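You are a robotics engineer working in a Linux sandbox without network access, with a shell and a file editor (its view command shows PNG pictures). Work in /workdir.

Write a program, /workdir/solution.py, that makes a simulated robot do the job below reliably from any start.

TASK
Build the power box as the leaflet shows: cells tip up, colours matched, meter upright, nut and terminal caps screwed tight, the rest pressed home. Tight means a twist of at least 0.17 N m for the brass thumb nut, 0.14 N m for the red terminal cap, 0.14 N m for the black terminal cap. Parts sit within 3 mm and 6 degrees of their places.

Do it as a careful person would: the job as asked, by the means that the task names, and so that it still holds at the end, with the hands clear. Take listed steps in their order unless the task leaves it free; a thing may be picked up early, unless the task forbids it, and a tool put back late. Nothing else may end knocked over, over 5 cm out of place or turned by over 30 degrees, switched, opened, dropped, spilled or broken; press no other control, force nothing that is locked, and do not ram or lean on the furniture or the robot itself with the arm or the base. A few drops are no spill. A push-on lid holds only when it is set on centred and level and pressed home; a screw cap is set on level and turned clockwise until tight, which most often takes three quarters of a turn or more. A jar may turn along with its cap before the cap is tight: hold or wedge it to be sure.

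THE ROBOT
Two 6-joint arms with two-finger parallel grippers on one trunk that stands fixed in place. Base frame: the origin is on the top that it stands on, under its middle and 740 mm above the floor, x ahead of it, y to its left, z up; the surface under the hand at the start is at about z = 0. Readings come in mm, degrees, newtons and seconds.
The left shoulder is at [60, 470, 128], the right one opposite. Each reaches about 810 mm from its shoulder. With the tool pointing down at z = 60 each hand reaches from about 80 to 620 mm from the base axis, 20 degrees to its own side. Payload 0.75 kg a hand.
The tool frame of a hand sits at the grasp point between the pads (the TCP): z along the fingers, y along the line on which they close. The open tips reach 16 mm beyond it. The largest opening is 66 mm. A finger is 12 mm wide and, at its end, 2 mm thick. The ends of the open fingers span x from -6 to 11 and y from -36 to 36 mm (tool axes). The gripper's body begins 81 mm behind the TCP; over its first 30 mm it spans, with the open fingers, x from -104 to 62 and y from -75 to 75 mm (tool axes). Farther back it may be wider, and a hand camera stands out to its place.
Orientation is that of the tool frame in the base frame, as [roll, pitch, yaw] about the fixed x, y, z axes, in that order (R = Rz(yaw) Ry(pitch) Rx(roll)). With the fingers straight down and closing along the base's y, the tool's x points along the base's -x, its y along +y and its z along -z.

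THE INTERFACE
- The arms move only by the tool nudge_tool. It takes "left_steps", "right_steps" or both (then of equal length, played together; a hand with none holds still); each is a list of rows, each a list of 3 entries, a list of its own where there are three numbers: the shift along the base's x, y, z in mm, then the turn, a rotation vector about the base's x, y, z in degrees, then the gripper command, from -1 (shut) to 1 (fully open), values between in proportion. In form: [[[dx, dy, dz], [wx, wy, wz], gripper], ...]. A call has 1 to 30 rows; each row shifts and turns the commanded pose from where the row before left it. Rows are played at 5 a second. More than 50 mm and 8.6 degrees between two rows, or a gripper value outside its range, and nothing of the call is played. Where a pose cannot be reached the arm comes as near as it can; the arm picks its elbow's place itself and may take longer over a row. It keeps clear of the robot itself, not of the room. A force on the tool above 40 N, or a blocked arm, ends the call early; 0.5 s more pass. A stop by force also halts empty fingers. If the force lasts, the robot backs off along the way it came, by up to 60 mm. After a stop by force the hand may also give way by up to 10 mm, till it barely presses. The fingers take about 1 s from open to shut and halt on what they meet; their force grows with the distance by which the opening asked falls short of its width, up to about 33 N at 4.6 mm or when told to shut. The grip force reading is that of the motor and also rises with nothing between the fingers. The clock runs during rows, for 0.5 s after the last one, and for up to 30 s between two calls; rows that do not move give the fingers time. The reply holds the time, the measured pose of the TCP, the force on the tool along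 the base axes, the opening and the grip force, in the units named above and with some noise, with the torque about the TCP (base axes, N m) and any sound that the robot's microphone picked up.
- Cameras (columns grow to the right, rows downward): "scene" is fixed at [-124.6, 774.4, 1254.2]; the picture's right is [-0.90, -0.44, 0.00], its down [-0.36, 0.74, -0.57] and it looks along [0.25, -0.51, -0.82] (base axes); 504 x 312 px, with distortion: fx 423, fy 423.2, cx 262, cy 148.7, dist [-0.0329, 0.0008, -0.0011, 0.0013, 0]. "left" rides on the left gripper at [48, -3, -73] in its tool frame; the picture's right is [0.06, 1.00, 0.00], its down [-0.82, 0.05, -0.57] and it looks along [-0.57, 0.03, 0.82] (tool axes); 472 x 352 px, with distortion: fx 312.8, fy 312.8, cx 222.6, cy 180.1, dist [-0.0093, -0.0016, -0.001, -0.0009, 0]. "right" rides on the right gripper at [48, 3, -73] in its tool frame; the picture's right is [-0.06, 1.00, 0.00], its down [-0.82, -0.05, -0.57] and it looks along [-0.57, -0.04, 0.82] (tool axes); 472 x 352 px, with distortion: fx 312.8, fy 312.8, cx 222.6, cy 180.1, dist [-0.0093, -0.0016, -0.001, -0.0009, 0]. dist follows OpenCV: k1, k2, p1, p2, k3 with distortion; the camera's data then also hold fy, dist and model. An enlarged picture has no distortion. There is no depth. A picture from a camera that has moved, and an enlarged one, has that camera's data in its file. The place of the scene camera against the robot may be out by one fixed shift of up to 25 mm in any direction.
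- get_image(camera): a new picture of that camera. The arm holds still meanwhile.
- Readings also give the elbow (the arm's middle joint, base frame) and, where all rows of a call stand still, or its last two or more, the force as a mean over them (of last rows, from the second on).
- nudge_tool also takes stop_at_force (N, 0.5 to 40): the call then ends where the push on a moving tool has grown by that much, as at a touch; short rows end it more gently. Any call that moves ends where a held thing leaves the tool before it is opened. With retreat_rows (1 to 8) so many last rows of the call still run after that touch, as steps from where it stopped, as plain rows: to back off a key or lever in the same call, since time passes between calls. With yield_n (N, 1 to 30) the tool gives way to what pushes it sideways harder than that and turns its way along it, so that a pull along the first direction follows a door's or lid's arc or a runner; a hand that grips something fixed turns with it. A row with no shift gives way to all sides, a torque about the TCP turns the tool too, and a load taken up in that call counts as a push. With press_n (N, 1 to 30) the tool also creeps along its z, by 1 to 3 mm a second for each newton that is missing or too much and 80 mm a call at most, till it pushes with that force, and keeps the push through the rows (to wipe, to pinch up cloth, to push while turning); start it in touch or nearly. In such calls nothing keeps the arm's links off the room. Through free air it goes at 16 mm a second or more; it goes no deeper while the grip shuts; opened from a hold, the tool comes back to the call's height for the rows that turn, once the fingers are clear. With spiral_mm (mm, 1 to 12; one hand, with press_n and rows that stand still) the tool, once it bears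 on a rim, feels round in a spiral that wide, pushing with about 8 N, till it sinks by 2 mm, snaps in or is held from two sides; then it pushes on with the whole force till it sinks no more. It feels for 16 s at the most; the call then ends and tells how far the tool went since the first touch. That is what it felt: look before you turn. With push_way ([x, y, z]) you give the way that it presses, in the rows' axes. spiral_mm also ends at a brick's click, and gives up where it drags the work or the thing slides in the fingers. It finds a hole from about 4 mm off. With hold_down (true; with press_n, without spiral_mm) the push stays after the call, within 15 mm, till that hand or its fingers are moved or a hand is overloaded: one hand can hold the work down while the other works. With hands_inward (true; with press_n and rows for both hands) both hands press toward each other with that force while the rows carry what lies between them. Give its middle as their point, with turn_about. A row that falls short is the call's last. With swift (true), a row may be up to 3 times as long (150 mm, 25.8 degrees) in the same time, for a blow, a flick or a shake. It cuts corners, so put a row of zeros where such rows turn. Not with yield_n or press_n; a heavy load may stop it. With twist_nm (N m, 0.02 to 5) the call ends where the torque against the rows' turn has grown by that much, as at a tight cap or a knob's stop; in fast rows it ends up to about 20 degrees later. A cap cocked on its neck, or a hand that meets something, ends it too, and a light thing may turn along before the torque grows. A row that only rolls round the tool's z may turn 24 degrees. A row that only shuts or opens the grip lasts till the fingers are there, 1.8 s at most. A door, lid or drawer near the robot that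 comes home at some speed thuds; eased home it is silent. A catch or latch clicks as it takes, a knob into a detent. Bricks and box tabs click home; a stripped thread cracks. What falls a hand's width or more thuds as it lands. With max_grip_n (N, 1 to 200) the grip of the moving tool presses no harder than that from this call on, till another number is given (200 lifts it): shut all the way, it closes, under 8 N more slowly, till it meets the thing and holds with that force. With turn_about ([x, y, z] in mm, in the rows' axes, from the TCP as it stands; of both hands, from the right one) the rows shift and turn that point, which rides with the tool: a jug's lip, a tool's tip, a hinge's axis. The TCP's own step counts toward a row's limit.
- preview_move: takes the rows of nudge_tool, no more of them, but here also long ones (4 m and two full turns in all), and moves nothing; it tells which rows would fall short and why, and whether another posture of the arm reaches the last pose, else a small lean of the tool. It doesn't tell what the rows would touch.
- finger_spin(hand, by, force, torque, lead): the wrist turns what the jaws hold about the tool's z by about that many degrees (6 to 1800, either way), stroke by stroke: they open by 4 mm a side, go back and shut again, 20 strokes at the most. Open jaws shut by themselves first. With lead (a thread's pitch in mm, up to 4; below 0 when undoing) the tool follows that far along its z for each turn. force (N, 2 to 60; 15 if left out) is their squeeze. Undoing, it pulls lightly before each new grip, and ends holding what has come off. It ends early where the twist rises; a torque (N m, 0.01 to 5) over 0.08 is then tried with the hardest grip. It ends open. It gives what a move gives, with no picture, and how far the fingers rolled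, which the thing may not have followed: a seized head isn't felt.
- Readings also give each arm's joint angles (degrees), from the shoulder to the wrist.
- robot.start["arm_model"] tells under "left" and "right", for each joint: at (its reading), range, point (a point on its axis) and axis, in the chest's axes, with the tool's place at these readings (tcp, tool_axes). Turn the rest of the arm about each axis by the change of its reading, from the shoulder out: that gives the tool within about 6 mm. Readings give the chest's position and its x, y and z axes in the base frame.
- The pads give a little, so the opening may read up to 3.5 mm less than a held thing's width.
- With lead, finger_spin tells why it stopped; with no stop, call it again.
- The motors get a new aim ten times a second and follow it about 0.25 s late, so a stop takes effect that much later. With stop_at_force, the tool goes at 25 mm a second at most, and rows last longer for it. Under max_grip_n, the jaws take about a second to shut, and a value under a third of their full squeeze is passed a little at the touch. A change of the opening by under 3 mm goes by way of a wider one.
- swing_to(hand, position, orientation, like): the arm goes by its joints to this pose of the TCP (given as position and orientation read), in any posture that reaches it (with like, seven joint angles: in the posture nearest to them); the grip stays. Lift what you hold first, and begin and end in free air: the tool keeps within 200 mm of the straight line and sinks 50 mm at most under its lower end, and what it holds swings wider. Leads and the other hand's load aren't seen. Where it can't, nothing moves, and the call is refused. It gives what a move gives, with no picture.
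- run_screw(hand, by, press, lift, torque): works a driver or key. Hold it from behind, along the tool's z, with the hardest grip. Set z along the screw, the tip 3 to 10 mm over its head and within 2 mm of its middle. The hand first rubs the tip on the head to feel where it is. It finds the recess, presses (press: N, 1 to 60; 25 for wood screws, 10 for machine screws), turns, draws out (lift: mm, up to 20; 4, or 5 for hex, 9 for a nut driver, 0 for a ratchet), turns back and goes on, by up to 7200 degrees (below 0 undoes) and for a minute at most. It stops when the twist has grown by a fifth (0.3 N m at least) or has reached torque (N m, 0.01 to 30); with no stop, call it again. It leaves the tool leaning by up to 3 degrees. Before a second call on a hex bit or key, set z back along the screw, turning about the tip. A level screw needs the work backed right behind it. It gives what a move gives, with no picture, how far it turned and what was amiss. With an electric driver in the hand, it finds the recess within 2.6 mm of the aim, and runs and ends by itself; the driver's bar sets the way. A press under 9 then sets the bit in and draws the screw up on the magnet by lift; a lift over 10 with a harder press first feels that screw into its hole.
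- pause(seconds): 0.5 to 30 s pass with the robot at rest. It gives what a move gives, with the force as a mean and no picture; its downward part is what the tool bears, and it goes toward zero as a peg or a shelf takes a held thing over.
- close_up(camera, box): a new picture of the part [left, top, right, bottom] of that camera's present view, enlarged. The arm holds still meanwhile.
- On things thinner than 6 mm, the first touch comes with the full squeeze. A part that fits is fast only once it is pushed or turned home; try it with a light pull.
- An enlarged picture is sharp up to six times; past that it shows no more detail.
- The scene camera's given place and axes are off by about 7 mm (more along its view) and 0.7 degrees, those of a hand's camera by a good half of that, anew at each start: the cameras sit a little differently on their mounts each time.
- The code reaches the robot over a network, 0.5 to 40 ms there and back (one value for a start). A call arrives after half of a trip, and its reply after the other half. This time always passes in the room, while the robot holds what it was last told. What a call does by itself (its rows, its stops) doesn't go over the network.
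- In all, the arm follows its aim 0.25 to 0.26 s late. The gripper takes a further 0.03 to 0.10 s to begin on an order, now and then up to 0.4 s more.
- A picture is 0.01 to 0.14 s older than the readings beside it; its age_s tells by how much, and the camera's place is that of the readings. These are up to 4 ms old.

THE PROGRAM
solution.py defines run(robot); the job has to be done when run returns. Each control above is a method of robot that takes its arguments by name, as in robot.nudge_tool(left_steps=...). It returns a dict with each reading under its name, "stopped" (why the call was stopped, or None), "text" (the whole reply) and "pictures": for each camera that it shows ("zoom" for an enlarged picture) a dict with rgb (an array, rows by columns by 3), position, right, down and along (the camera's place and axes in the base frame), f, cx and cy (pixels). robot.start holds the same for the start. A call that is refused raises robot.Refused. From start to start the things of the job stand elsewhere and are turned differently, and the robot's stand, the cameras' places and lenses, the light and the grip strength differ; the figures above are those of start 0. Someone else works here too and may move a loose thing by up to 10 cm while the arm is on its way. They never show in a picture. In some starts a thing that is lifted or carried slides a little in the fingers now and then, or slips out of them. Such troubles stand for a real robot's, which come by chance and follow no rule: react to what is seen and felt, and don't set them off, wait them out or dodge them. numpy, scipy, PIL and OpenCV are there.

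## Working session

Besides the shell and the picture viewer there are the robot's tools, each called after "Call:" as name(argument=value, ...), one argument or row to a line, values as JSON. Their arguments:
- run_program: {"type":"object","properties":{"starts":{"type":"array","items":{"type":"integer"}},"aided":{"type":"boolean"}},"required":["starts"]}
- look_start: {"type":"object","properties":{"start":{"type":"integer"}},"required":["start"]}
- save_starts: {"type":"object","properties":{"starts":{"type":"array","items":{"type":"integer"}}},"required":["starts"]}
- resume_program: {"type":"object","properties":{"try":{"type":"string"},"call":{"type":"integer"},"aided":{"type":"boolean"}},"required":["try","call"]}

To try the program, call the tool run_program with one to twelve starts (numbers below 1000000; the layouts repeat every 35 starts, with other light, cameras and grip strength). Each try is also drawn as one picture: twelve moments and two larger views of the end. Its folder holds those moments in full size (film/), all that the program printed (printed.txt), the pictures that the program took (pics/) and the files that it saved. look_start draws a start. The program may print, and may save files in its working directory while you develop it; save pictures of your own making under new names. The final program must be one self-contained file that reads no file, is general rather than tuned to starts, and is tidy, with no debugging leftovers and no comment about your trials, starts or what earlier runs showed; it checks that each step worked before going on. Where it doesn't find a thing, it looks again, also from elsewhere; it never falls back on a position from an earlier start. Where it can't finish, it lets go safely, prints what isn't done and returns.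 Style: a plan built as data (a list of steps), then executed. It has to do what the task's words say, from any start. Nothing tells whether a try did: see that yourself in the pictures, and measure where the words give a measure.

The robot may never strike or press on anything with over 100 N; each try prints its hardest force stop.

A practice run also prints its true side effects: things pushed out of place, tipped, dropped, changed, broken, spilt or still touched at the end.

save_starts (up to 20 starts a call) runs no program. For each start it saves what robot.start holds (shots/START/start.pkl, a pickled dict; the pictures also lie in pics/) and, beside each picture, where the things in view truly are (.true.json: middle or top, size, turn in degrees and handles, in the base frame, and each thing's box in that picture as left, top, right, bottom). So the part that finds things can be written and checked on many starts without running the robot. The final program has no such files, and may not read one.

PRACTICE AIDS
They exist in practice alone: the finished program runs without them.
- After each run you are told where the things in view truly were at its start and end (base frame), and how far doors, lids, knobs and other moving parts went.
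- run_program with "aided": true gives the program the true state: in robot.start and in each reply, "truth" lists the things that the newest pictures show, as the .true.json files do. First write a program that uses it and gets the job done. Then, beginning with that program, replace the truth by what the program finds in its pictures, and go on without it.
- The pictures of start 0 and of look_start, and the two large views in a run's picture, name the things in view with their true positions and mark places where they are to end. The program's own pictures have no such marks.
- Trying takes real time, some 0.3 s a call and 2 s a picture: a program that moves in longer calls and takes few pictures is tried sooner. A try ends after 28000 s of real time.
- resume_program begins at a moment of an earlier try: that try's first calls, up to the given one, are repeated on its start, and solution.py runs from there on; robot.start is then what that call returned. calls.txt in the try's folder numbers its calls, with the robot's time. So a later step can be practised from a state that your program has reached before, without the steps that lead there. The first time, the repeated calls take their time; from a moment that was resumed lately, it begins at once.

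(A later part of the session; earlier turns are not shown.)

```bash
cd /workdir && Q=1 W=210 X='route|travel|TRUTH|gauge|sink' ./rng 030_153 590 778 | cut -c1-150 | sed 's/ view [0-9]*//' | head -70
```

```text
590 sight 0.82 53 [-0.3 -0.55 0.53 0.18 -0.08 -0.43] [400.1 -27.0 0.1 | 0.0 0.1 -105.1]
595 sight 0.86 54 [ 0.01 0.26 0.06 -0.14 0.02 0.27] [400.3 -27.0 0.3 | 0.0 -0.0 -104.8]
603 over [-0.1 -1.0 15.0 | 0.2 0.3 0.4] [0. 0.] 10.0
607 SUNK nut 0 2.44 [-0.7 -0.5 10.6 | -0.1 -0.1 0.3] drift [-0.31 -0.78]
610 sight 0.8 51 [ 0.09 -0.15 0.12 -0.15 0.12 -0.41] [399.9 -27.3 0.6 | -0.1 -0.2 -105.2]
611 over [0.5 0.2 21.3 | 0.5 0.7 0.1] [0.85 0.26] 10.0
615 SUNK nut 1 5.09 [-0.7 -0.1 7.9 | -0.1 -0.5 0.1] drift [-2.54 0.37]
616 pushed 4.0 [-0.4 -0.0 6.8 | -0.1 -0.6 0.1] -1.42
617 pushed 4.0 [-0.2 -0.3 4.5 | -0.2 -0.7 0.2] -1.39
618 pushed 4.0 [-0.3 -0.3 4.4 | -0.2 -0.7 0.1] 1.21
621 sight 0.84 49 [-0.36 -0.23 -0.33 0.13 -0.1 0.55] [400.1 -27.5 0.1 | 0.0 -0.0 -104.7]
621 entered [-1.4 0.5 8.2 | 0.3 0.9 -0.6] []
626 sight 0.68 188 [ 0.4 -0.04 0.06 0.15 -0.04 0.22] [400.8 -27.3 0.0 | 0.0 0.1 -104.5]
629 sight 0.63 261 [-0.17 -0.09 -0.16 0.17 -0.14 -0.08] [400.8 -27.1 -0.3 | 0.1 0.3 -104.6]
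637 stroke 0 322.25 w 24.0 Mz 0.06 turned 0.9 [-0.56 -0.11 26.41]
640 sight 0.63 325 [ 0.11 0.16 0.06 -0.13 0.11 0.28] [401.0 -27.2 -0.1 | 0.0 0.2 -104.3]
643 stroke 1 324.71 w 24.0 Mz -0.02 turned 1.8 [-0.28 -0.31 25.64]
646 sight 0.65 318 [ 0.35 -0.09 -0. 0.02 -0.01 -0.12] [401.2 -27.2 -0.2 | 0.0 0.2 -104.4]
649 stroke 2 325.51 w 23.5 Mz 0.05 turned 2.7 [-0.55 -1.25 24.65]
652 sight 0.66 288 [-0.29 -0.11 0.11 -0.01 0. 0.03] [401.0 -27.4 -0.0 | 0.0 0.2 -104.4]
660 stroke 3 324.79 w 23.5 Mz -0.01 turned 3.6 [-0.68 -0.67 20.13]
663 sight 0.66 295 [ 0.05 0.3 -0.69 0.05 0. -0.09] [400.9 -27.0 -0.8 | 0.0 0.2 -104.5]
671 stroke 4 324.94 w 23.5 Mz 0.02 turned 4.51 [-1.32 -2.23 20.42]
674 sight 0.65 268 [-0.92 1.12 0.85 -0.05 -0.01 0.38] [400.3 -26.0 0.1 | 0.0 0.2 -104.1]
682 stroke 5 324.24 w 23.5 Mz -0.04 turned 5.41 [-0.25 -0.18 20.07]
685 sight 0.65 282 [ 0.05 -0.27 -0.25 -0. -0. 0. ] [400.4 -26.3 -0.1 | 0.0 0.2 -104.1]
693 > l{15, 'twist_nm': 0.06} [412.08 23.7 111.77] F [ 10.8 -12.1 5.2] M [0.31, 0.28, -0.14] w 23.5 20.9 STOP stopped in row 15 (left hand): the torqu
694 twist 158.55 0.19 0.35
694 stroke 6 320.65 w 23.5 Mz 0.19 turned 6.3 [-0.7 -0.65 18.75]
698 sight 0.65 236 [-0.83 0.73 -0.07 0.02 0.01 0.41] [399.9 -25.6 -0.2 | 0.0 0.2 -103.7]
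706 > l{15, 'twist_nm': 0.06} [411.85 22.98 117.14] F [ 15. -18.3 10.3] M [0.23, 0.34, -0.11] w 24.0 21.0 STOP stopped in row 2 (left hand): the torqu
707 twist -150.5 0.15 0.32
708 twist -142.42 0.16 0.31
709 twist -134.53 0.19 0.33
710 twist -126.34 0.21 0.29
711 twist -118.38 0.23 0.3
712 twist -110.03 0.09 0.24
713 twist -102.38 0.2 0.3
714 twist -94.82 0.3 0.38
715 twist -85.72 0.05 0.18
716 twist -78.16 0.16 0.26
717 twist -70.65 0.02 0.35
718 twist -62.02 0.1 0.23
719 twist -53.71 0.04 0.18
720 > l{1} [405.51 22.65 117.86] F [ 13.8 -14.8 7.7] M [0.23, 0.3, -0.03] w 0.0 14.0 STOP stopped in row 1 (left hand): the held thing left the tool; 
720 twist -49.79 -0.03 0.0
721 twist -42.23 0.08 0.08
722 twist -34.16 0.02 0.07
724 twist 60.95 0.02 0.04
725 twist 68.96 -0.01 0.03
726 twist 77.18 0.02 -0.01
727 stroke 7 324.92 w 0.0 Mz 0.0 turned 7.2 [-8.98 -3.61 24.89]
730 sight 0.1 206 [ -0.57 -11.99 0.28 -0.08 -0.35 1.13] [400.9 -38.0 0.1 | 0.4 0.2 -102.5]
737 TROUBLE the fingers missed the nut 
741 sight 0.11 73 [-1.31 1.49 -0.49 -0.26 -0.02 -2.46] [396.5 -24.0 -0.5 | 0.1 -0.0 -106.1]
741 TROUBLE the base has been moved 
745 follow 290 0.66 [418.9 -40.3 -0.4 | 0.0 0.2 -111.1] was [399.9 -25.6 -0.2 | 0.0 0.2 -103.7]
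747 sight 0.8 64 [-0.3 0.32 0.09 -0.14 0.1 -0.11] [418.3 -40.2 -0.2 | 0.0 0.0 -111.2]
748 sight 0.82 63 [ 0.01 -0.04 0.03 -0. 0.02 -0.01] [418.3 -40.2 -0.1 | -0.0 0.0 -111.3]
749 INSPECT nut 0.33 105 [0.2 -0.2 -0.1 | -1.3 -1.3 0.0]
755 locate nut 0.51 0.34 known 1.0 best nut 0.57 [ 0.15 -0.05 -0.22 -0.81 -0.44 1.82] [437.0 7.1 92.6 | 0.7 -0.6 -109.4]
755 CHECKED [0.1 0.3 -0.2 | 0.7 -0.6 1.8]
757 sight 0.83 64 [-0.04 -0.1 0.01 0. -0.02 0.02] [418.3 -40.3 -0.1 | 0.0 0.0 -111.2]
760 sight 0.64 67 [ 0.42 -0.25 0.26 0.16 -0.17 0.08] [419.0 -40.3 -0.1 | 0.1 0.2 -111.2]
762 sight 0.45 63 [ 0.46 0.35 0.18 -0.05 0.26 0.04] [419.1 -40.1 0.2 | -0.1 0.1 -111.1]
765 sight 0.62 408 [-0.48 -0.12 -0.41 -0.07 -0.18 -0.01] [418.9 -40.3 -0.2 | 0.1 0.1 -111.1]
773 > l{15, 'twist_nm': 0.06} [436.26 8.15 110.33] F [ 4.4 -5.3 1.4] M [-0.02, 0.06, -0.14] w 23.5 21.2 STOP stopped in row 2 (left hand): the torque 
774 twist -148.77 0.22 0.48
775 twist -141.28 0.23 0.58
775 stroke 0 18.57 w 23.5 Mz 0.23 turned 7.25 [-0.56 -1.02 17.34]
```

```bash
cd /workdir && Q=1 W=210 X='travel|sink|pushed|gauge' ./rng 030_145 231 300 | cut -c1-150 | sed 's/ carrier.*//' | head -22; Q=1 W=210 X='travel|sink|pushed|gauge' ./rng 030_153 295 340 | cut -c1-150 | sed 's/ carrier.*//' | head -16;  Q=1 W=210 X='travel|sink|sight' ./rng 030_168 430 470 | cut -c1-150 | sed 's/ carrier.*//' | tail -16; ./taps 030
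```

```text
231 INSPECT cell view 150 0.59 122 [-0.2 0.3 2.5 | 1.2 -0.6 0.3]
231 TRUTH cell [-0.52 0.39 0. ] yaw -24.0 tilt 0 [20.0, 85.0]
231 ===== 2 cell
237 STUDY cell view 151 0.74 1.0 known 0.62 best cell 0.75 [ 0.07 -0.87 -0.54 0.11 0.24 4.06] [134.9 249.8 -0.4 | -0.2 0.7 2.2]
237 route cell 42 [('left', '[137.3 244.5 60.3 | -179.2 -18.0 107.0]', '[301.6 3.4 81.0 | -180.0 -17.9 -115.6]')]
239 locate cell view 154 0.76 1.0 known 0.75 best cell 0.82 [ 0.1 0.38 0.11 0.26 0.23 -10.4 ] [134.9 250.4 -0.3 | 0.0 0.9 -8.2]
242 between view 155 0.78 1.0 [ 2.08 -2.14 0.22 -3.9 -3.55 11.83]
243 gripped 16.8 of 18
246 sight view 156 0.5 470 [-0.18 0.22 1.29 -0.25 -0.13 0.12] [278.3 -80.5 1.7 | 0.2 -0.2 -85.5]
248 sight view 157 0.48 423 [ 0.13 0.01 -0.27 0.06 0.1 0.04] [278.4 -80.5 1.4 | 0.1 -0.1 -85.4]
253 sight view 160 0.53 539 [-0.22 -0.19 -0.07 0.17 -0. -0.02] [278.2 -80.6 1.1 | 0.1 0.1 -85.5]
259 over [1.0 0.7 26.0 | 0.2 -0.4 -0.2] [0. 0.] 14.5
259 TRUTH cell [26.12 -0.46 0. ] yaw -174.0 tilt 0 [20.0, 85.0]
262 SUNK cell 0 2.81 [-0.0 0.4 14.7 | -0.6 0.4 0.2] drift [0.14 0.47]
265 sight view 162 0.52 527 [ 0.45 -0.05 -0.16 -0.03 0.02 -0.14] [278.4 -80.6 1.0 | 0.1 0.0 -85.6]
269 over [1.7 -0.5 24.7 | 0.1 -0.7 -0.4] [ 0.7 -0.91] 14.5
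269 TRUTH cell [26.12 -0.46 0. ] yaw -174.0 tilt 0 [20.0, 85.0]
271 SUNK cell 1 2.55 [1.0 -0.2 14.9 | -0.3 -0.0 -0.4] drift [0.22 0.75]
274 sight view 164 0.52 539 [-0.09 -0.04 -0.22 -0. -0.02 0.09] [278.5 -80.7 0.8 | 0.1 0.0 -85.5]
282 over [0.1 1.4 23.6 | 0.1 -0.3 0.7] [-1.34 0.7 ] 14.5
282 TRUTH cell [ 3.03 -0.45 25. ] yaw 65.0 tilt 5 [45.0, 112.0]
285 SUNK cell 2 2.47 [-0.9 1.1 15.0 | -0.7 0.3 1.1] drift [0.48 0.4 ]
295 INSPECT cell view 192 0.59 123 [0.2 0.1 2.1 | 1.2 -0.9 -0.7]
295 TRUTH cell [-0.11 1.18 0. ] yaw 152.0 tilt 0 [20.0, 85.0]
295 ===== 3 cell
295 route cell 42 [('left', '[303.6 395.5 60.7 | 179.4 -18.0 167.0]', '[392.9 59.8 80.7 | 180.0 -18.0 -74.7]')]
297 locate cell view 193 0.86 1.0 known 0.64 best cell 0.92 [ 0.47 -0.1 1.39 -0.15 0.25 -5.71] [298.5 397.2 1.4 | 0.4 0.1 -18.9]
301 between view 194 0.7 1.0 [-0.32 -0.18 1.91 -0.55 -0.55 -9.19]
302 gripped 17.0 of 18
305 sight view 195 0.63 296 [0.55 0.31 0.29 0.07 0.01 0.03] [401.5 -26.8 0.3 | -0.0 0.1 -104.7]
307 sight view 196 0.6 385 [-0.16 -0.11 0.09 -0.04 -0.02 0.01] [401.4 -26.9 0.4 | 0.0 0.0 -104.7]
312 sight view 199 0.53 406 [ 0.1 -0.19 -0.25 -0.14 -0.13 0.03] [401.6 -27.2 0.4 | 0.2 -0.1 -104.6]
312 over [1.2 1.1 25.9 | 0.6 -0.3 -0.3] [0. 0.] 14.5
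312 TRUTH cell [-1.84 0.13 23. ] yaw 16.0 tilt 4 [43.0, 109.0]
314 SUNK cell 0 -1.73 [2.2 1.3 19.2 | -0.0 -0.2 -0.1] drift [2.13 1.23]
317 sight view 201 0.54 423 [-0.16 0.04 0.06 0.09 0.02 0.03] [401.5 -27.1 0.3 | 0.1 0.0 -104.6]
325 over [1.3 0.1 25.3 | -0.6 1.0 -0.4] [-0.51 -0.32] 15.36
325 TRUTH cell [-1.6 -0.84 23. ] yaw 16.0 tilt 6 [43.0, 109.0]
438 route red fuse 38 [('left', '[392.9 395.6 40.5 | 179.6 -3.6 -123.5]', '[268.5 30.2 55.0 | 179.9 -4.2 89.5]')]
440 locate red fuse view 187 0.77 1.0 known 0.79 best red fuse 0.83 [ 0.94 -0.34 -2.02 -1.4 0.08 -0.44] [392.0 392.4 4.6 | -0.3 0.8 56.0]
444 between view 188 0.75 1.0 [ 0.04 -0.05 0.19 -0.43 0.3 0.11]
445 gripped 27.9 of 29
451 gauge view 191 0.93 [-0.42 0.08 0.04 -0.12 0.33 -0.12]
454 gauge view 192 0.89 [ 0. -0.08 0.04 0. -0.17 -0.62]
458 over [1.6 0.7 21.2 | -0.4 -1.0 0.2] [0. 0.] 9.8
458 TRUTH red fuse [-0. 1. 22.] yaw -90.0 tilt 3 [43.0, 77.0]
461 SUNK red fuse 0 5.64 [-0.4 -0.5 5.4 | -1.4 0.5 0.3] drift [-0.45 -0.45]
462 > l{2} [267.63 30.06 52.88] F [ 3.8 -9.7 7.9] M [0.29, 0.26, -0.01] w 27.9 31.1 heard: snap
462 pushed 4.0 [-0.1 0.0 -0.6 | -0.3 0.4 0.2] 2.13
464 gauge view 194 0.0 [-0. -0. 0. -0. -0. -0.]
464 TROUBLE the red fuse has turned in the fingers 
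465 > l{4} [267.7 29.53 87.03] F [ 1.2 -2.1 -8. ] M [-0.42, -0.05, 0.02] w 27.9 30.7 heard: pop
467 gauge view 195 0.9 [ 0.17 -0. 0. -0. -0.83 0.25]
470 put [144.6 -22.5 -2.0 | 0.0 0.6 -90.3] [145.0 -25.0 0.0 | 0.0 0.0 -90.0]
140 knob ray 179.9 -9.0 91.8  (-0.83,-0.13] 0) (-0.57,-0.69] 0) (-0.57,0.33] 0) (-1.19,0.5 0) (-0.59,0.59] 0)
145 cell ray -180.0 -17.9 -115.6  (0.14,0.47] 0) (0.22,0.75] 0) (0.48,0.4 0) (-0.41,0.09] 0) (1.06,0.14] 0) (-0.39,-0.06] 0) (-0.23,-0.17] 0) (-0.35,-0.44] 0) (-1.39,0.48] 0) (-0.97,-0.35] 0)
147 black ray -179.9 -17.9 58.0  (-0.61,0.51] 0) (-0.5,1.27] 0) (-0.62,1.22] 0) (-0.12,0. 0) (-0.96,-0.8 0)
153 cell ray 180.0 -18.0 -74.7  (2.13,1.23] 0) (2.52,0.42] 0) (-0.03,-1.41] 0) (0.24,0.07] 0) (0.82,0.62] 0) (0.13,1.05] 0) (2.97,2.45] 0) (0.4,1.01] 0) (-0.63,1.09] 0)
154 black ray 179.6 3.7 -134.8  (-0.26,-0.13] 0) (0.75,0.11] 0) (0.59,0.62] 0) (-0.57,-0.44] 0) (0.45,-0.29] 0)
```

```bash
cd /workdir && wc -l src/*.py && cat src/l_skills.py
```

```text
   142 src/a_geom.py
   134 src/b_shape.py
    58 src/c_jaws.py
    57 src/c_parts.py
   307 src/d_vision.py
   291 src/e_arm.py
    71 src/f_calib.py
    93 src/g_kinds.py
   132 src/h_bench.py
    14 src/head.py
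   123 src/i_route.py
   223 src/j_find.py
   279 src/k_scout.py
    37 src/kin0.py
   547 src/l_skills.py
    38 src/m_plan.py
   128 src/old_geom.py
    24 src/x_debug.py
    54 src/x_simple.py
    81 src/x_truth.py
  2833 total
# ---------------------------------------------------------------- taking, carrying and laying down

class Handler:
    def __init__(self, bench, scout):
        self.bench, self.scout, self.shunned, self.latest, self.portraits = bench, scout, [], None, []

    def locate(self, arm, thing):
        """Checks a loose part from close by; tells whether it lies about as was thought."""
        others, before = self.bench.bodies(thing), thing.T
        self.scout.confirm(thing, [Chart(arm.look(thing.middle, 2 * thing.shape.radius + 40), others)], [], others, 12)
        change = change_between(before, thing.T, thing.shape.middle)
        return norm(change[:3]) < 12 and norm(change[3:]) < 12

    def pick(self, thing, leg):
        """Grips a part; tells False if it lies otherwise than the leg was planned for."""
        arm, bench = leg.arm, self.bench
        arm.grip = min(leg.width + 12, WIDEST)
        self.shunned.append((arm, thing.T @ leg.pick))
        bench.travel(arm, arm.joints_for(bench.hover(arm, thing.T @ leg.pick, 40)), rest=1)
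        if not self.locate(arm, thing):
            self.shunned.pop()
            return False
        goal = thing.T @ leg.pick
        goal = shift(z=max(0.0, -lowest_point(goal))) @ goal
        arm.follow(arm.line(bench.hover(arm, goal, 30)))
        arm.follow(arm.line(goal @ shift(z=-1)), pace=0.3)
        arm.settle(goal, 0.9, 1.5, 1.2, PAD)
        others = bench.bodies(thing)
        chart = Chart(arm.look(thing.middle, 2 * thing.shape.radius + 6), others)
        found = max((examine([chart], thing.kind, shift(*arm.tool[:3, :3] @ SIGHT * farther) @ thing.T, others, 2)
                     for farther in (0, -2, 2)), key=lambda match: match.score)
        LOG("  between view", chart.view.number, found.score, found.share, change_between(thing.T, found.T, thing.shape.middle))  #DBG
        FIT(chart.view, thing.kind, found.T)  #DBG
        if found.score < 0.25:
            raise Failed(f"the {thing.kind.name} is not between the fingers")
        thing.T = found.T @ leg.pick @ inv(leg.release)
        arm.open(0)
        LOG("  gripped", arm.opening, "of", leg.width)  #DBG
        if not -4.5 < arm.opening - leg.width < 2:
            arm.open(min(leg.width + 12, WIDEST))
            raise Failed(f"the fingers missed the {thing.kind.name}")
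        self.shunned.pop()
        slip = change_between(np.eye(4), inv(thing.T @ leg.release) @ arm.tool_at(chart.view.q), PAD)
        arm.held, arm.hold, arm.bite = thing, inv(leg.release @ moved(np.eye(4), PAD, slip * [1, 0, 1, 0, 1, 0])), arm.opening
        self.portraits = [Portrait(chart.view, thing.shape, thing.T, others)]
        return True

    def gauge(self, arm):
        """Measures how the part sits in the fingers, in which it may have slid or swivelled; tells whether that worked."""
        thing, shape, others = arm.held, arm.held.shape, self.bench.bodies()
        view = arm.look(apply(arm.tool @ arm.hold, shape.middle), 2 * shape.radius + 14)
        guess, grip = arm.tool @ arm.hold, arm.tool @ pose(swing(EZ, SIGHT), PAD)
        T, likeness = trace(self.portraits, view, guess, grip, others)
        LOG("  gauge view", view.number, likeness, change_between(inv(grip) @ guess, inv(grip) @ T, apply(inv(arm.hold), PAD)))  #DBG
        if shape.radius > 45:
            found = fit([view], shape, T, spread(1, 0.7), others, reaches=(10, 6, 3))
            T, likeness = found.T, max(likeness, found.score)
        if thing.kind.dial:
            T = fit([view], shape, dialled(view, thing.kind, T), spread(0.1, (0.1, 0.1, 3), T), others, reaches=(6, 3)).T
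        FIT(view, thing.kind, T)  #DBG
        if likeness < 0.24:
            return False
        arm.hold, self.portraits[1:] = inv(arm.tool) @ T, [Portrait(view, shape, T, others)]
        return True

    def withdraw(self, arm, distance):
        """Lifts a hand that has a load, and draws an empty one back."""
        way = EZ if arm.held else -arm.tool[:3, 2]
        stations = arm.line(shift(*(way * distance)) @ arm.tool)
        arm.follow(stations[:1] + [q for q in stations[1:] if arm.leeway(q) > -6], 0.3)

    def put(self, arm, target):
        """Lays the held part down on the table; by feel, if it is not held as the target needs it."""
        thing, bench = arm.held, self.bench
        bench.travel(arm, arm.joints_for(bench.hover(arm, target @ inv(arm.hold), 25)), 1, arm.line(shift(z=25) @ arm.tool))
        if self.gauge(arm) and norm(gap(arm.tool @ arm.hold, target)[1]) < 15:
            goal = target @ inv(arm.hold)
            arm.follow(arm.line(shift(z=7) @ goal), pace=0.3)
            arm.settle(goal, 5, 2, 0.6, apply(arm.hold, thing.shape.middle), sinking=True)
            arm.sink(arm.tool[2, 3] - goal[2, 3] + 3)
        else:
            thing.plain = False
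            while lowest_point(arm.tool) > 6 and arm.sink(6):
                pass
        thing.T = pose(target[:3, :3], [*(arm.tool @ arm.hold)[:2, 3], target[2, 3]])
        LOG("  put", PS(arm.tool @ arm.hold), PS(target))  #DBG
        arm.release(12)
        self.withdraw(arm, 40)

    def lay_aside(self, arm):
        """Lays the held part down where its present hold allows it: flat if that can be done."""
        thing, choices, cloud = arm.held, [], self.bench.cloud()
        spins = [pose(rz(spin)) for spin in range(0, 360, 30 if thing.kind.round else thing.kind.period)]
        for (place, room), yaw in itertools.product(free_places(self.bench, thing), range(0, 360, 30)):
            down = pose(rz(yaw) @ DOWN, [*place, 0])
            targets = [(200, shift(z=-lowest_point(down, arm.load)) @ down @ arm.hold)]
            targets += [(40 * (R is not UPRIGHT), thing.kind.resting(rz(yaw) @ R, *place) @ spin) for R in thing.kind.stands for spin in spins]
            for toll, target in targets:
                tool = target @ inv(arm.hold)
                q = arm.joints_for(tool)
                if arm.leeway(q) > 5 and lowest_point(tool) > -1 and abs(tool[2, 1]) < 0.3 and tool[2, 2] < -0.4 and trunk_room(tool) > 20:
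                    choices.append((toll + angle(tool[:3, 2], -EZ) + 900 / room + np.abs(q - arm.q).max() / 10, target))
        for _, target in sorted(choices, key=lambda choice: choice[0]):
            if self.bench.room(cloud, target @ inv(arm.hold), arm.opening + 12) > 5:
                return self.put(arm, target)
        raise Failed(f"there is no place to lay the {thing.kind.name} down")

    def move(self, thing, places):
        """Sets out to carry a part to the first of some poses that one hold can reach; tells whether there was one."""
        for place in places:
            leg = next_leg(self.bench, thing, place, self.shunned)
            if leg.last:
                if self.pick(thing, leg):
                    self.put(leg.arm, place)
                return True
        return False

    def make_room(self, thing, goal, cost):
        """Moves a neighbour aside that hinders the taking of a part; tells whether it did."""
        bench = self.bench
        near = {other: other.shape.distance(apply(inv(other.T), [thing.middle]))[0] for other in bench.standing(thing)
                if other.kind.grips and not other.carrier}
        for other in sorted((other for other in near if near[other] < 130), key=near.get)[:3]:
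            if next_leg(bench, thing, goal, self.shunned, [other]).cost + 2 * LEG_COST < cost:
                if self.move(other, places_aside(bench, other, thing)):
                    return True
        return False

    def clear_site(self, site):
        """Moves a loose part away that would be hard to take once its carrier is in place; tells whether it did."""
        bench, later, carrier = self.bench, copy.copy(self.bench), Thing(site.kind, site.frame)
        later.things = [thing for thing in bench.things if thing.kind is not site.kind] + [carrier]
        for step in (step for step in PLAN if step.onto == site.step.part):
            for thing in (thing for thing in self.scout.ranked(step.part) if thing.carrier is None):
                goal = site.frame @ shift(*step.place)
                later.clear_around(thing, 12)
                if next_leg(later, thing, goal, (), [carrier]).cost + LEG_COST < next_leg(later, thing, goal).cost:
                    bench.clear_around(thing, 12)
                    places = sorted(free_places(bench, thing), key=lambda entry: -entry[1])
                    if self.move(thing, [thing.kind.resting(thing.T[:3, :3], *place) for place, _ in places]):
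                        return True
        return False

    def fetch(self, site):
        """Gets a part into a hand that can bring it to its place, changing the grip on the table if need be."""
        name = site.step.part
        for _ in range(9):
            if self.clear_site(site):
                continue
            loose = [thing for thing in self.scout.ranked(name) if thing.carrier is None]
            if not loose:
                self.scout.search(name)
                continue
            thing = min(loose, key=lambda thing: (thing is not self.latest, thing.T[2, 2] < 0.9, -self.bench.elbow_room(thing)))
            self.latest = thing
            if not thing.plain and thing.kind in SMALL:
                self.scout.study(thing)
            self.bench.clear_around(thing, 12)
            leg = next_leg(self.bench, thing, site.frame, self.shunned)
            if leg.cost > 3.5 * LEG_COST and self.make_room(thing, site.frame, leg.cost):
                continue
            if leg.arm is None:
                self.bench.clear_around(thing, 35)
                raise Failed(f"no hand can take the {name} to its place")
            if thing.shape is HOOD and leg.last:
                site.come_over(leg.arm, shift(z=25) @ site.frame @ leg.release)
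            if self.pick(thing, leg):
                if leg.last:
                    return leg.arm
                self.put(leg.arm, leg.target)
        raise Failed(f"no good hold of the {name} was got")


# ---------------------------------------------------------------- fitting a part into its place

Tap = namedtuple("Tap", "place height pushed drift")


class Site:
    """The place of one part in the box. Heights count from where the part is home."""

    def __init__(self, handler, step):
        self.handler, self.bench, self.step = handler, handler.bench, step
        self.carrier, self.kind = self.bench.named(step.onto)[0], KINDS[step.part]
        self.thing, self.arm, self.fitter, self.grasp = None, None, None, None
        self.sounds_before, self.turned, self.sure = 0, 0.0, False

    @property
    def frame(self):
        return self.carrier.T @ shift(*self.step.place)

    def offset(self):
        return inv(self.frame) @ self.arm.tool @ self.arm.hold

    def height(self):
        return self.offset()[2, 3]

    def tool(self, height, aside=(0, 0)):
        return self.frame @ shift(*aside, height) @ inv(self.arm.hold)

    def latched(self):
        return self.step.snaps and "snap" in self.arm.heard[self.sounds_before:]

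    def sight(self, strict=False, height=None):
        """Measures where the base or the hood is, as this hand's camera has it. What is already on the hood helps,
        and so does the part itself if its height is given."""
        arm, carrier = self.arm, self.carrier
        view, (shape, floor) = arm.look(), (LID, 12) if carrier.shape is HOOD else (BASE, 0)
        level = rz(heading(carrier.T[:, 0]))
        guess = pose(level, [*(self.frame[:3, 3] - level @ self.step.place)[:2], floor])
        marks = {thing: thing.own[:3, 3] for thing in self.bench.standing(self.thing) if thing.carrier is carrier and shape is LID}
        if height is not None:
            marks[self.thing] = self.step.place + height * EZ
        if marks:
            shape = Shape(*shape.prisms, *[prism for thing, place in marks.items() for prism in thing.shape.placed(*place)[:2]])
        others = self.bench.bodies(carrier, *marks) + ([(arm.held.shape, arm.tool @ arm.hold)] if arm.held else [])
        found = fit([view], shape, guess, spread((3, 3, 1), (0.3, 0.3, 1.5)), others)
        if found.score < 0.45:
            start = max((slid(view, shape, guess @ pose(rz(turn)), 12, others) for turn in (-4, -2, 0, 2, 4)),
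                        key=lambda start: start[1])[0]
            again = fit([view], shape, guess, spread((10, 10, 1), (0.3, 0.3, 4)), others, start=start)
            found = max(found, again, key=lambda found: found.score)
        LOG("  sight view", view.number, found.score, found.count, change_between(carrier.T, found.T, self.step.place), PS(found.T))  #DBG
        FIT(view, carrier.kind, found.T)  #DBG
        if found.count > 40 and found.score > 0.3:
            carrier.T = found.T
        elif found.count > 40 and strict:
            raise Lost(carrier, "has been moved")

    def come_over(self, arm, tool, first=()):
        """Goes to a tool pose over the box, making sure from a safe height that the box is still there."""
        self.arm, q = arm, arm.joints_for(tool)
        for high in raised(arm, q, apply(self.carrier.T, self.carrier.shape.high)[2] + 12)[-1:]:
            self.bench.travel(arm, high, 1, first)
            before, first = self.carrier.T, ()
            self.sight(strict=True)
            q = arm.joints_for(self.carrier.T @ inv(before) @ tool)
        self.bench.travel(arm, q, 1, first)
        self.sight(strict=True)

    def insert(self, arm):
        """Taps the held part down where its hole most likely is, till it goes in and home."""
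        self.arm, step, scale, taps = arm, self.step, max(1.0, self.kind.shape.radius / 55), []
        self.approach()
        hold = arm.hold
        for _ in range(10):
            self.measure()
            if taps and norm(gap(hold, arm.hold)[1]) > 8:
                raise Failed(f"the {step.part} has turned in the fingers")
            if norm(rotvec(self.offset())) > 9 or norm(self.offset()[:2, 3]) > 12:
                self.approach()
                self.measure()
            point, (aside, rim) = arm.hold[:3, 3], self.next_tap(taps, scale)
            level = min(self.height(), step.depth)
            arm.settle(self.tool(level, aside), 0.55 * scale, 1, 1.2 / scale, point, sinking=True)
            LOG("  over", PS(self.offset()), aside, rim)  #DBG
            WITNESS(self, arm, "over")  #DBG
            self.sounds_before = len(arm.heard)
            arm.sink(self.height() - level + 5)
            drift = self.offset()[:2, 3] - aside
            if self.height() > level - 3.5:
                arm.push(4, point)
            LOG("  SUNK", step.part, len(taps), step.depth - self.height(), PS(self.offset()), "drift", drift)  #DBG
            taps.append(Tap(self.offset()[:2, 3], self.height(), self.height() < rim, drift))
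            if self.height() < rim and self.seat(point, rim):
                break
            arm.sink(min(self.height() - step.depth - 5, -5))
        else:
            raise Failed(f"the {step.part} did not go in")
        self.turned, self.sure = 0.0, (self.latched() or step.twist > 0) and self.aligned(self.offset())
        self.thing, self.fitter, self.grasp = arm.held, arm, inv(arm.hold)
        self.thing.own, self.thing.carrier, self.thing.score = shift(*step.place), self.carrier, 1.0
        arm.release(4)
        self.handler.withdraw(arm, 45)

    def approach(self):
        arm, depth = self.arm, self.step.depth
        self.check_hold()
        self.come_over(arm, self.bench.hover(arm, self.tool(depth), 25), arm.line(shift(z=25) @ arm.tool))
        self.handler.gauge(arm)
        self.check_hold()
        arm.follow(arm.line(self.tool(max(self.height() - 4, depth + 15))))
        arm.follow(arm.line(self.tool(depth + 7)), pace=0.3)

    def measure(self):
        if not self.handler.gauge(self.arm):
            raise Failed(f"the {self.step.part} has turned in the fingers")
        self.sight()

    def check_hold(self):
        room = self.bench.room(self.bench.cloud(), self.tool(max(0, self.step.depth - 6)), self.arm.opening)
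        if room < -4 or self.arm.leeway(self.arm.joints_for(self.tool(0))) < -6 or self.tool(0)[2, 2] > -0.3:
            raise Failed(f"the {self.step.part} cannot be brought to its place as it is held")

    def next_tap(self, taps, scale):
        """From the taps so far: where to aim so as to end at the likeliest place of the hole, and the height under which
        the part is in it. Its distance from the camera is known least well: one that lands too high is farther off."""
        ray = (inv(self.frame) @ self.arm.tool)[:3, :3] @ SIGHT
        excess = np.clip(max([tap.height for tap in taps], default=0) - self.step.depth - 0.5, 0, 3.5)
        rim = self.step.depth + 0.7 * excess - (1.2 if self.step.snaps else 3)
        places = square(0, 18, 0.25).reshape(-1, 2)
        odds = (1 + (norm(places) ** 2 - (0.75 if self.kind.round else 0.4) * (places @ unit(ray[:2])) ** 2) / 2.5) ** -2.5
        places = places * scale - 0.7 * excess * ray[:2]
        for tap in taps:
            odds *= 1 - (0.5 if tap.pushed else 0.88 * (tap.height > rim)) * np.exp(-(norm(places - tap.place) / (1.05 * scale)) ** 4)
        return places[odds.argmax()] - sum(np.clip(tap.drift, -2, 2) for tap in taps) / (len(taps) + 2), rim

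    def seat(self, point, rim):
        """Pushes the part on, harder where it halts too early; tells whether it got as far as it should."""
        arm, step, force, entry = self.arm, self.step, 4.0, self.offset()[:2, 3]
        while force < (16 if step.snaps and self.height() < rim - 3 else 8) and not (self.latched() and self.height() < 4):
            before, aside = self.height(), np.clip(self.offset()[:2, 3], entry - 1, entry + 1)
            arm.push(force, point, self.tool(max(0, before - 5), aside) if before > 3 and not step.twist else None)
            LOG("  pushed", force, PS(self.offset()), arm.bearing())  #DBG
            if arm.stopped or self.height() < -4:
                break
            if self.height() > before - 1:
                force += 3.5 if step.snaps or (self.height() > 6 and not step.twist) else np.inf
        arm.send([arm.q])
        self.measure()
        LOG("  entered", PS(self.offset()), arm.heard[self.sounds_before:])  #DBG
        WITNESS(self, arm, "in")  #DBG
        if self.latched():
            return self.height() < step.depth - 3
        lean, aside = (4.5, 3) if step.snaps else (15, 8)
        return angle(self.offset()[:3, 2], EZ) < lean and norm(self.offset()[:2, 3]) < aside and self.height() < (rim if step.twist else 5)

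    def inspect(self):
        """The pose of the fitted part, counted from home; None if it does not show there."""
        self.sight()
        shape, others = self.kind.shape, self.bench.bodies(self.thing)
        view = self.arm.look(self.thing.middle, 2 * shape.radius + 25)
        found = max((fit([view], shape, self.frame @ shift(z=height), spread((0.2, 0.2, 3), 4), others, reaches=(12, 7, 4), ground=None)
                     for height in np.arange(0, self.step.depth + 1, 3)), key=lambda found: found.score)
        T = found.T
        if self.kind.dial:
            T = fit([view], shape, dialled(view, self.kind, T), spread(0.3, (0.3, 0.3, 3), T), others, reaches=(6, 3)).T
        LOG("  INSPECT", self.step.part, "view", view.number, found.score, found.count, PS(inv(self.frame) @ T))  #DBG
        FIT(view, self.kind, T)  #DBG
        WITNESS(self, self.arm, "after")  #DBG
        return inv(self.frame) @ T if found.score > (0.27 if shape is CELL else 0.35) else None

    def press(self):
        """Presses on the part's top with the shut fingers."""
        arm, top = self.arm, apply(self.frame, self.kind.shape.high[2] * EZ)
        tip = TIP_CORNERS.mean(0) - 4 * EX * np.clip(5 * arm.tool[2, 0], -1, 1)
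        tool = pose(arm.tool[:3, :3], top - arm.tool[:3, :3] @ tip)
        arm.follow(arm.line(shift(z=20) @ tool), pace=0.5)
        arm.open(0)
        arm.follow(arm.line(shift(z=10) @ tool), pace=0.4)
        arm.settle(tool, 1.2, 2, 3, tip, sinking=True)
        self.sounds_before = len(arm.heard)
        arm.sink(arm.tool[2, 3] - tool[2, 3] + 2)
        for force in (6, 11, 15):
            if not self.latched():
                arm.push(force, tip)
        LOG("  PRESSED", self.step.part, apply(arm.tool, tip) - top, arm.heard[self.sounds_before:])  #DBG
        arm.send([arm.q])
        self.handler.withdraw(arm, 35)

    def upright(self, arm, height, roll):
        """Joint positions with the fingers around the part's rim, as straight down as the arm's reach allows."""
        point = apply(self.frame, self.kind.grips[0].point + EZ * height)
        tools = [pose(rot(arm.outward(point) * lean) @ DOWN, point) @ shift(z=5.5 - TIP) for lean in np.arange(0, 8, 0.25)]
        q = arm.joints_for(np.array(tools))
        return np.append(q[np.argmax(np.minimum(q[:, 2], JOINT_LOW[2])), :5], roll)

    def screw(self):
        """Turns a nut or cap down its thread, stroke by stroke, till it is tight. One that binds early is backed off."""
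        arm = max(self.bench.arms, key=lambda arm: 10 * (arm is self.arm) - max(norm(self.frame[:3, 3] - SHOULDER[arm.hand]), 480))
        arm.grip = width = self.kind.grips[0].width + 8
        height = max(0.0, self.step.turns - self.turned) * THREAD_PITCH
        self.come_over(arm, arm.tool_at(self.upright(arm, height + 25, -160)))
        arm.follow([self.upright(arm, height + 20, -160)])
        arm.follow([self.upright(arm, height + 1, -160)], pace=0.3)
        for stroke in range(16):
            self.sight(height=height)
            arm.settle(arm.tool_at(self.upright(arm, height, arm.q[5])), 0.9, 1.2, 0.9, 10 * EZ, tries=5)
            arm.open(0)
            if abs(arm.opening - width + 9) > 3.5:
                arm.open(width)
                raise Failed(f"the fingers missed the {self.step.part}")
            arm.push(1.5, 10 * EZ, rows=1)
            start, tight = arm.q[5], self.wind()
            if tight and stroke < 6 and self.turned + (arm.q[5] - start) / 360 < self.step.turns - 1.2:
                LOG("  BINDS", self.turned, arm.q[5] - start)  #DBG
                tight = not arm.roll(start - 5 - arm.aim[5])
            self.turned += (arm.q[5] - start) / 360
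            height = max(0.0, self.step.turns - self.turned) * THREAD_PITCH
            LOG("  stroke", stroke, arm.q[5] - start, "w", arm.opening, "Mz", arm.torque[2], "turned", self.turned, apply(inv(self.frame), arm.tool[:3, 3]))  #DBG
            if arm.torque[2] > 0.1:
                arm.send([arm.q])
            arm.open(width)
            WITNESS(self, arm, "stroke")  #DBG
            if tight:
                return self.handler.withdraw(arm, 40)
            arm.roll(-163 - arm.q[5])
        raise Failed(f"the {self.step.part} did not get tight")

    def wind(self):
        """One stroke: fast while the thread runs free, and by small steps once it grips. Tells whether it is tight."""
        arm, twists, need = self.arm, [], self.step.twist
        while arm.aim[5] < 158:
            if not twists or (len(twists) > 3 and max(twists[-3:]) < 0.1):
                twists = [0.0]
                arm.roll(163 - arm.aim[5], twist_nm=0.06)
                continue
            arm.roll(8)
            twists.append((arm.torque[2] + np.radians(arm.aim[5] - arm.q[5]) * STIFFNESS[5]) / 2)
            LOG("   twist", arm.q[5], arm.torque[2], np.radians(arm.aim[5] - arm.q[5]) * STIFFNESS[5])  #DBG
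            if np.mean(twists[-2:]) > 1.6 * need + 0.06 or (len(twists) > 8 and min(twists[-8:]) > need + 0.06):
                return True
        return False

    def build(self):
        """Fits the part unless it is in already, screws or presses it home as need be, and makes sure that it is."""
        step = self.step
        if self.thing is None:
            self.insert(next((arm for arm in self.bench.arms if arm.held), None) or self.handler.fetch(self))
        else:
            self.sure = False
            self.go_back()
        if self.kind.shape is HOOD:
            return self.press()
        height = 0.0 if self.sure else self.check(step.depth)
        if step.twist:
            self.screw()
            if self.turned < step.turns - 1.2:
                self.check(3)
        elif not self.latched() and (step.snaps or height > 3):
            self.press()
            self.check(step.depth if self.latched() else -np.inf if step.snaps else 3)

    def check(self, most):
        """The height of the part. Where a glance does not show it in its place, at most so high, it is studied.
        One that is amiss counts as loose again."""
        thing, offset = self.thing, self.inspect()
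        if offset is None or offset[2, 3] > most or not self.aligned(offset):
            self.loosen()
            self.handler.scout.study(thing, self.carrier)
            offset = inv(self.frame) @ thing.T
            LOG("  CHECKED", PS(offset))  #DBG
            flush = offset[2, 3] + angle(offset[:3, 2], EZ) / 2 < 1
            if not (flush or offset[2, 3] < most) or norm(offset[:2, 3]) > 3.5 or not self.aligned(offset):
                raise Amiss(f"the {self.step.part} does not sit in its place")
            self.thing, thing.own, thing.carrier = thing, shift(*self.step.place), self.carrier
            self.go_back()
        return offset[2, 3]

    def loosen(self):
        self.thing.own, self.thing.carrier, self.thing.plain = self.thing.T, None, True
        self.handler.latest, self.thing = self.thing, None

    def aligned(self, offset):
        return angle(offset[:3, 2], EZ) < 14 and (self.kind.shape is not METER or abs(heading(offset[:, 0])) < 5)

    def go_back(self):
        self.fitter.grip = 40
        self.come_over(self.fitter, self.bench.hover(self.fitter, self.frame @ self.grasp, 45))


class Builder:
    def __init__(self, robot):
        self.heard, self.sites, self.unheard = [], [], 0
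        self.arms = [Arm(robot, hand, self.heard) for hand in HANDS]
        self.bench = Bench(self.arms)
        self.scout = Scout(self.bench, Counter([step.part for step in PLAN] + ["base", "tray"]))
        self.handler = Handler(self.bench, self.scout)

    def prepare(self):
        for arm in self.arms:
            arm.follow([arm.home])
            arm.parked = True
        self.scout.take_stock()

    def persist(self, action):
        """Does something, and tries again after putting right what went wrong."""
        trouble = None
        for _ in range(9):
            try:
                if trouble:
                    self.recover(trouble)
                return action()
            except TROUBLES as error:
                trouble = error
                LOG("TROUBLE", error, "" if isinstance(error, Failed) else "CRASH " + __import__("traceback").format_exc())  #DBG
        raise trouble

    def recover(self, trouble):
        for arm in self.arms:
            if not arm.parked and lowest_point(arm.tool, arm.load) < 150:
                if not arm.held and arm.grip < arm.opening - 3:
                    arm.release(8)
                self.handler.withdraw(arm, 35)
        if self.handler.latest and not isinstance(trouble, Amiss):
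            self.handler.latest.plain = False
        if isinstance(trouble, Lost):
            self.scout.recover(trouble.thing)
        else:
            for arm in self.arms:
                if arm.held:
                    self.handler.lay_aside(arm)

    def carry_out(self, step):
        """Builds a part in and fastens what came loose by it. A hood that will not catch again is lifted and set on anew."""
        site = Site(self.handler, step)
        self.handler.shunned.clear()
        self.persist(site.build)
        self.sites.append(site)
        self.persist(self.refasten)
        if self.hood and self.open_catches() > 0:
            LOG("RESEAT")  #DBG
            self.hood.loosen()
            self.persist(self.hood.build)
        self.unheard += self.open_catches()

    @property
    def hood(self):
        return next((site for site in self.sites if site.kind.shape is HOOD), None)

    def open_catches(self):
        """How many of the parts that snap home have newly come loose, to judge by the sounds."""
        return sum(site.step.snaps for site in self.sites) - self.heard.count("snap") + self.heard.count("pop") - self.unheard

    def refasten(self):
        """Presses fitted parts home again till each catch that let go has been heard to take."""
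        sites = [site for site in self.sites[::-1] if site.step.snaps]
        if self.hood:
            sites = [self.hood, *sites[:sites.index(self.hood) + 1]]
        for site in sites:
            if self.open_catches() > 0:
                site.go_back()
                site.press()

    def finish(self):
        """Presses the hood once more, since the work on top of it can loosen it."""
        self.hood.go_back()
        self.hood.press()

    def stand_back(self):
        """Lays down what the hands still hold, and takes them clear of the work."""
        self.recover(None)
        for arm in self.arms:
            if not arm.parked:
                self.bench.travel(arm, arm.home)
```

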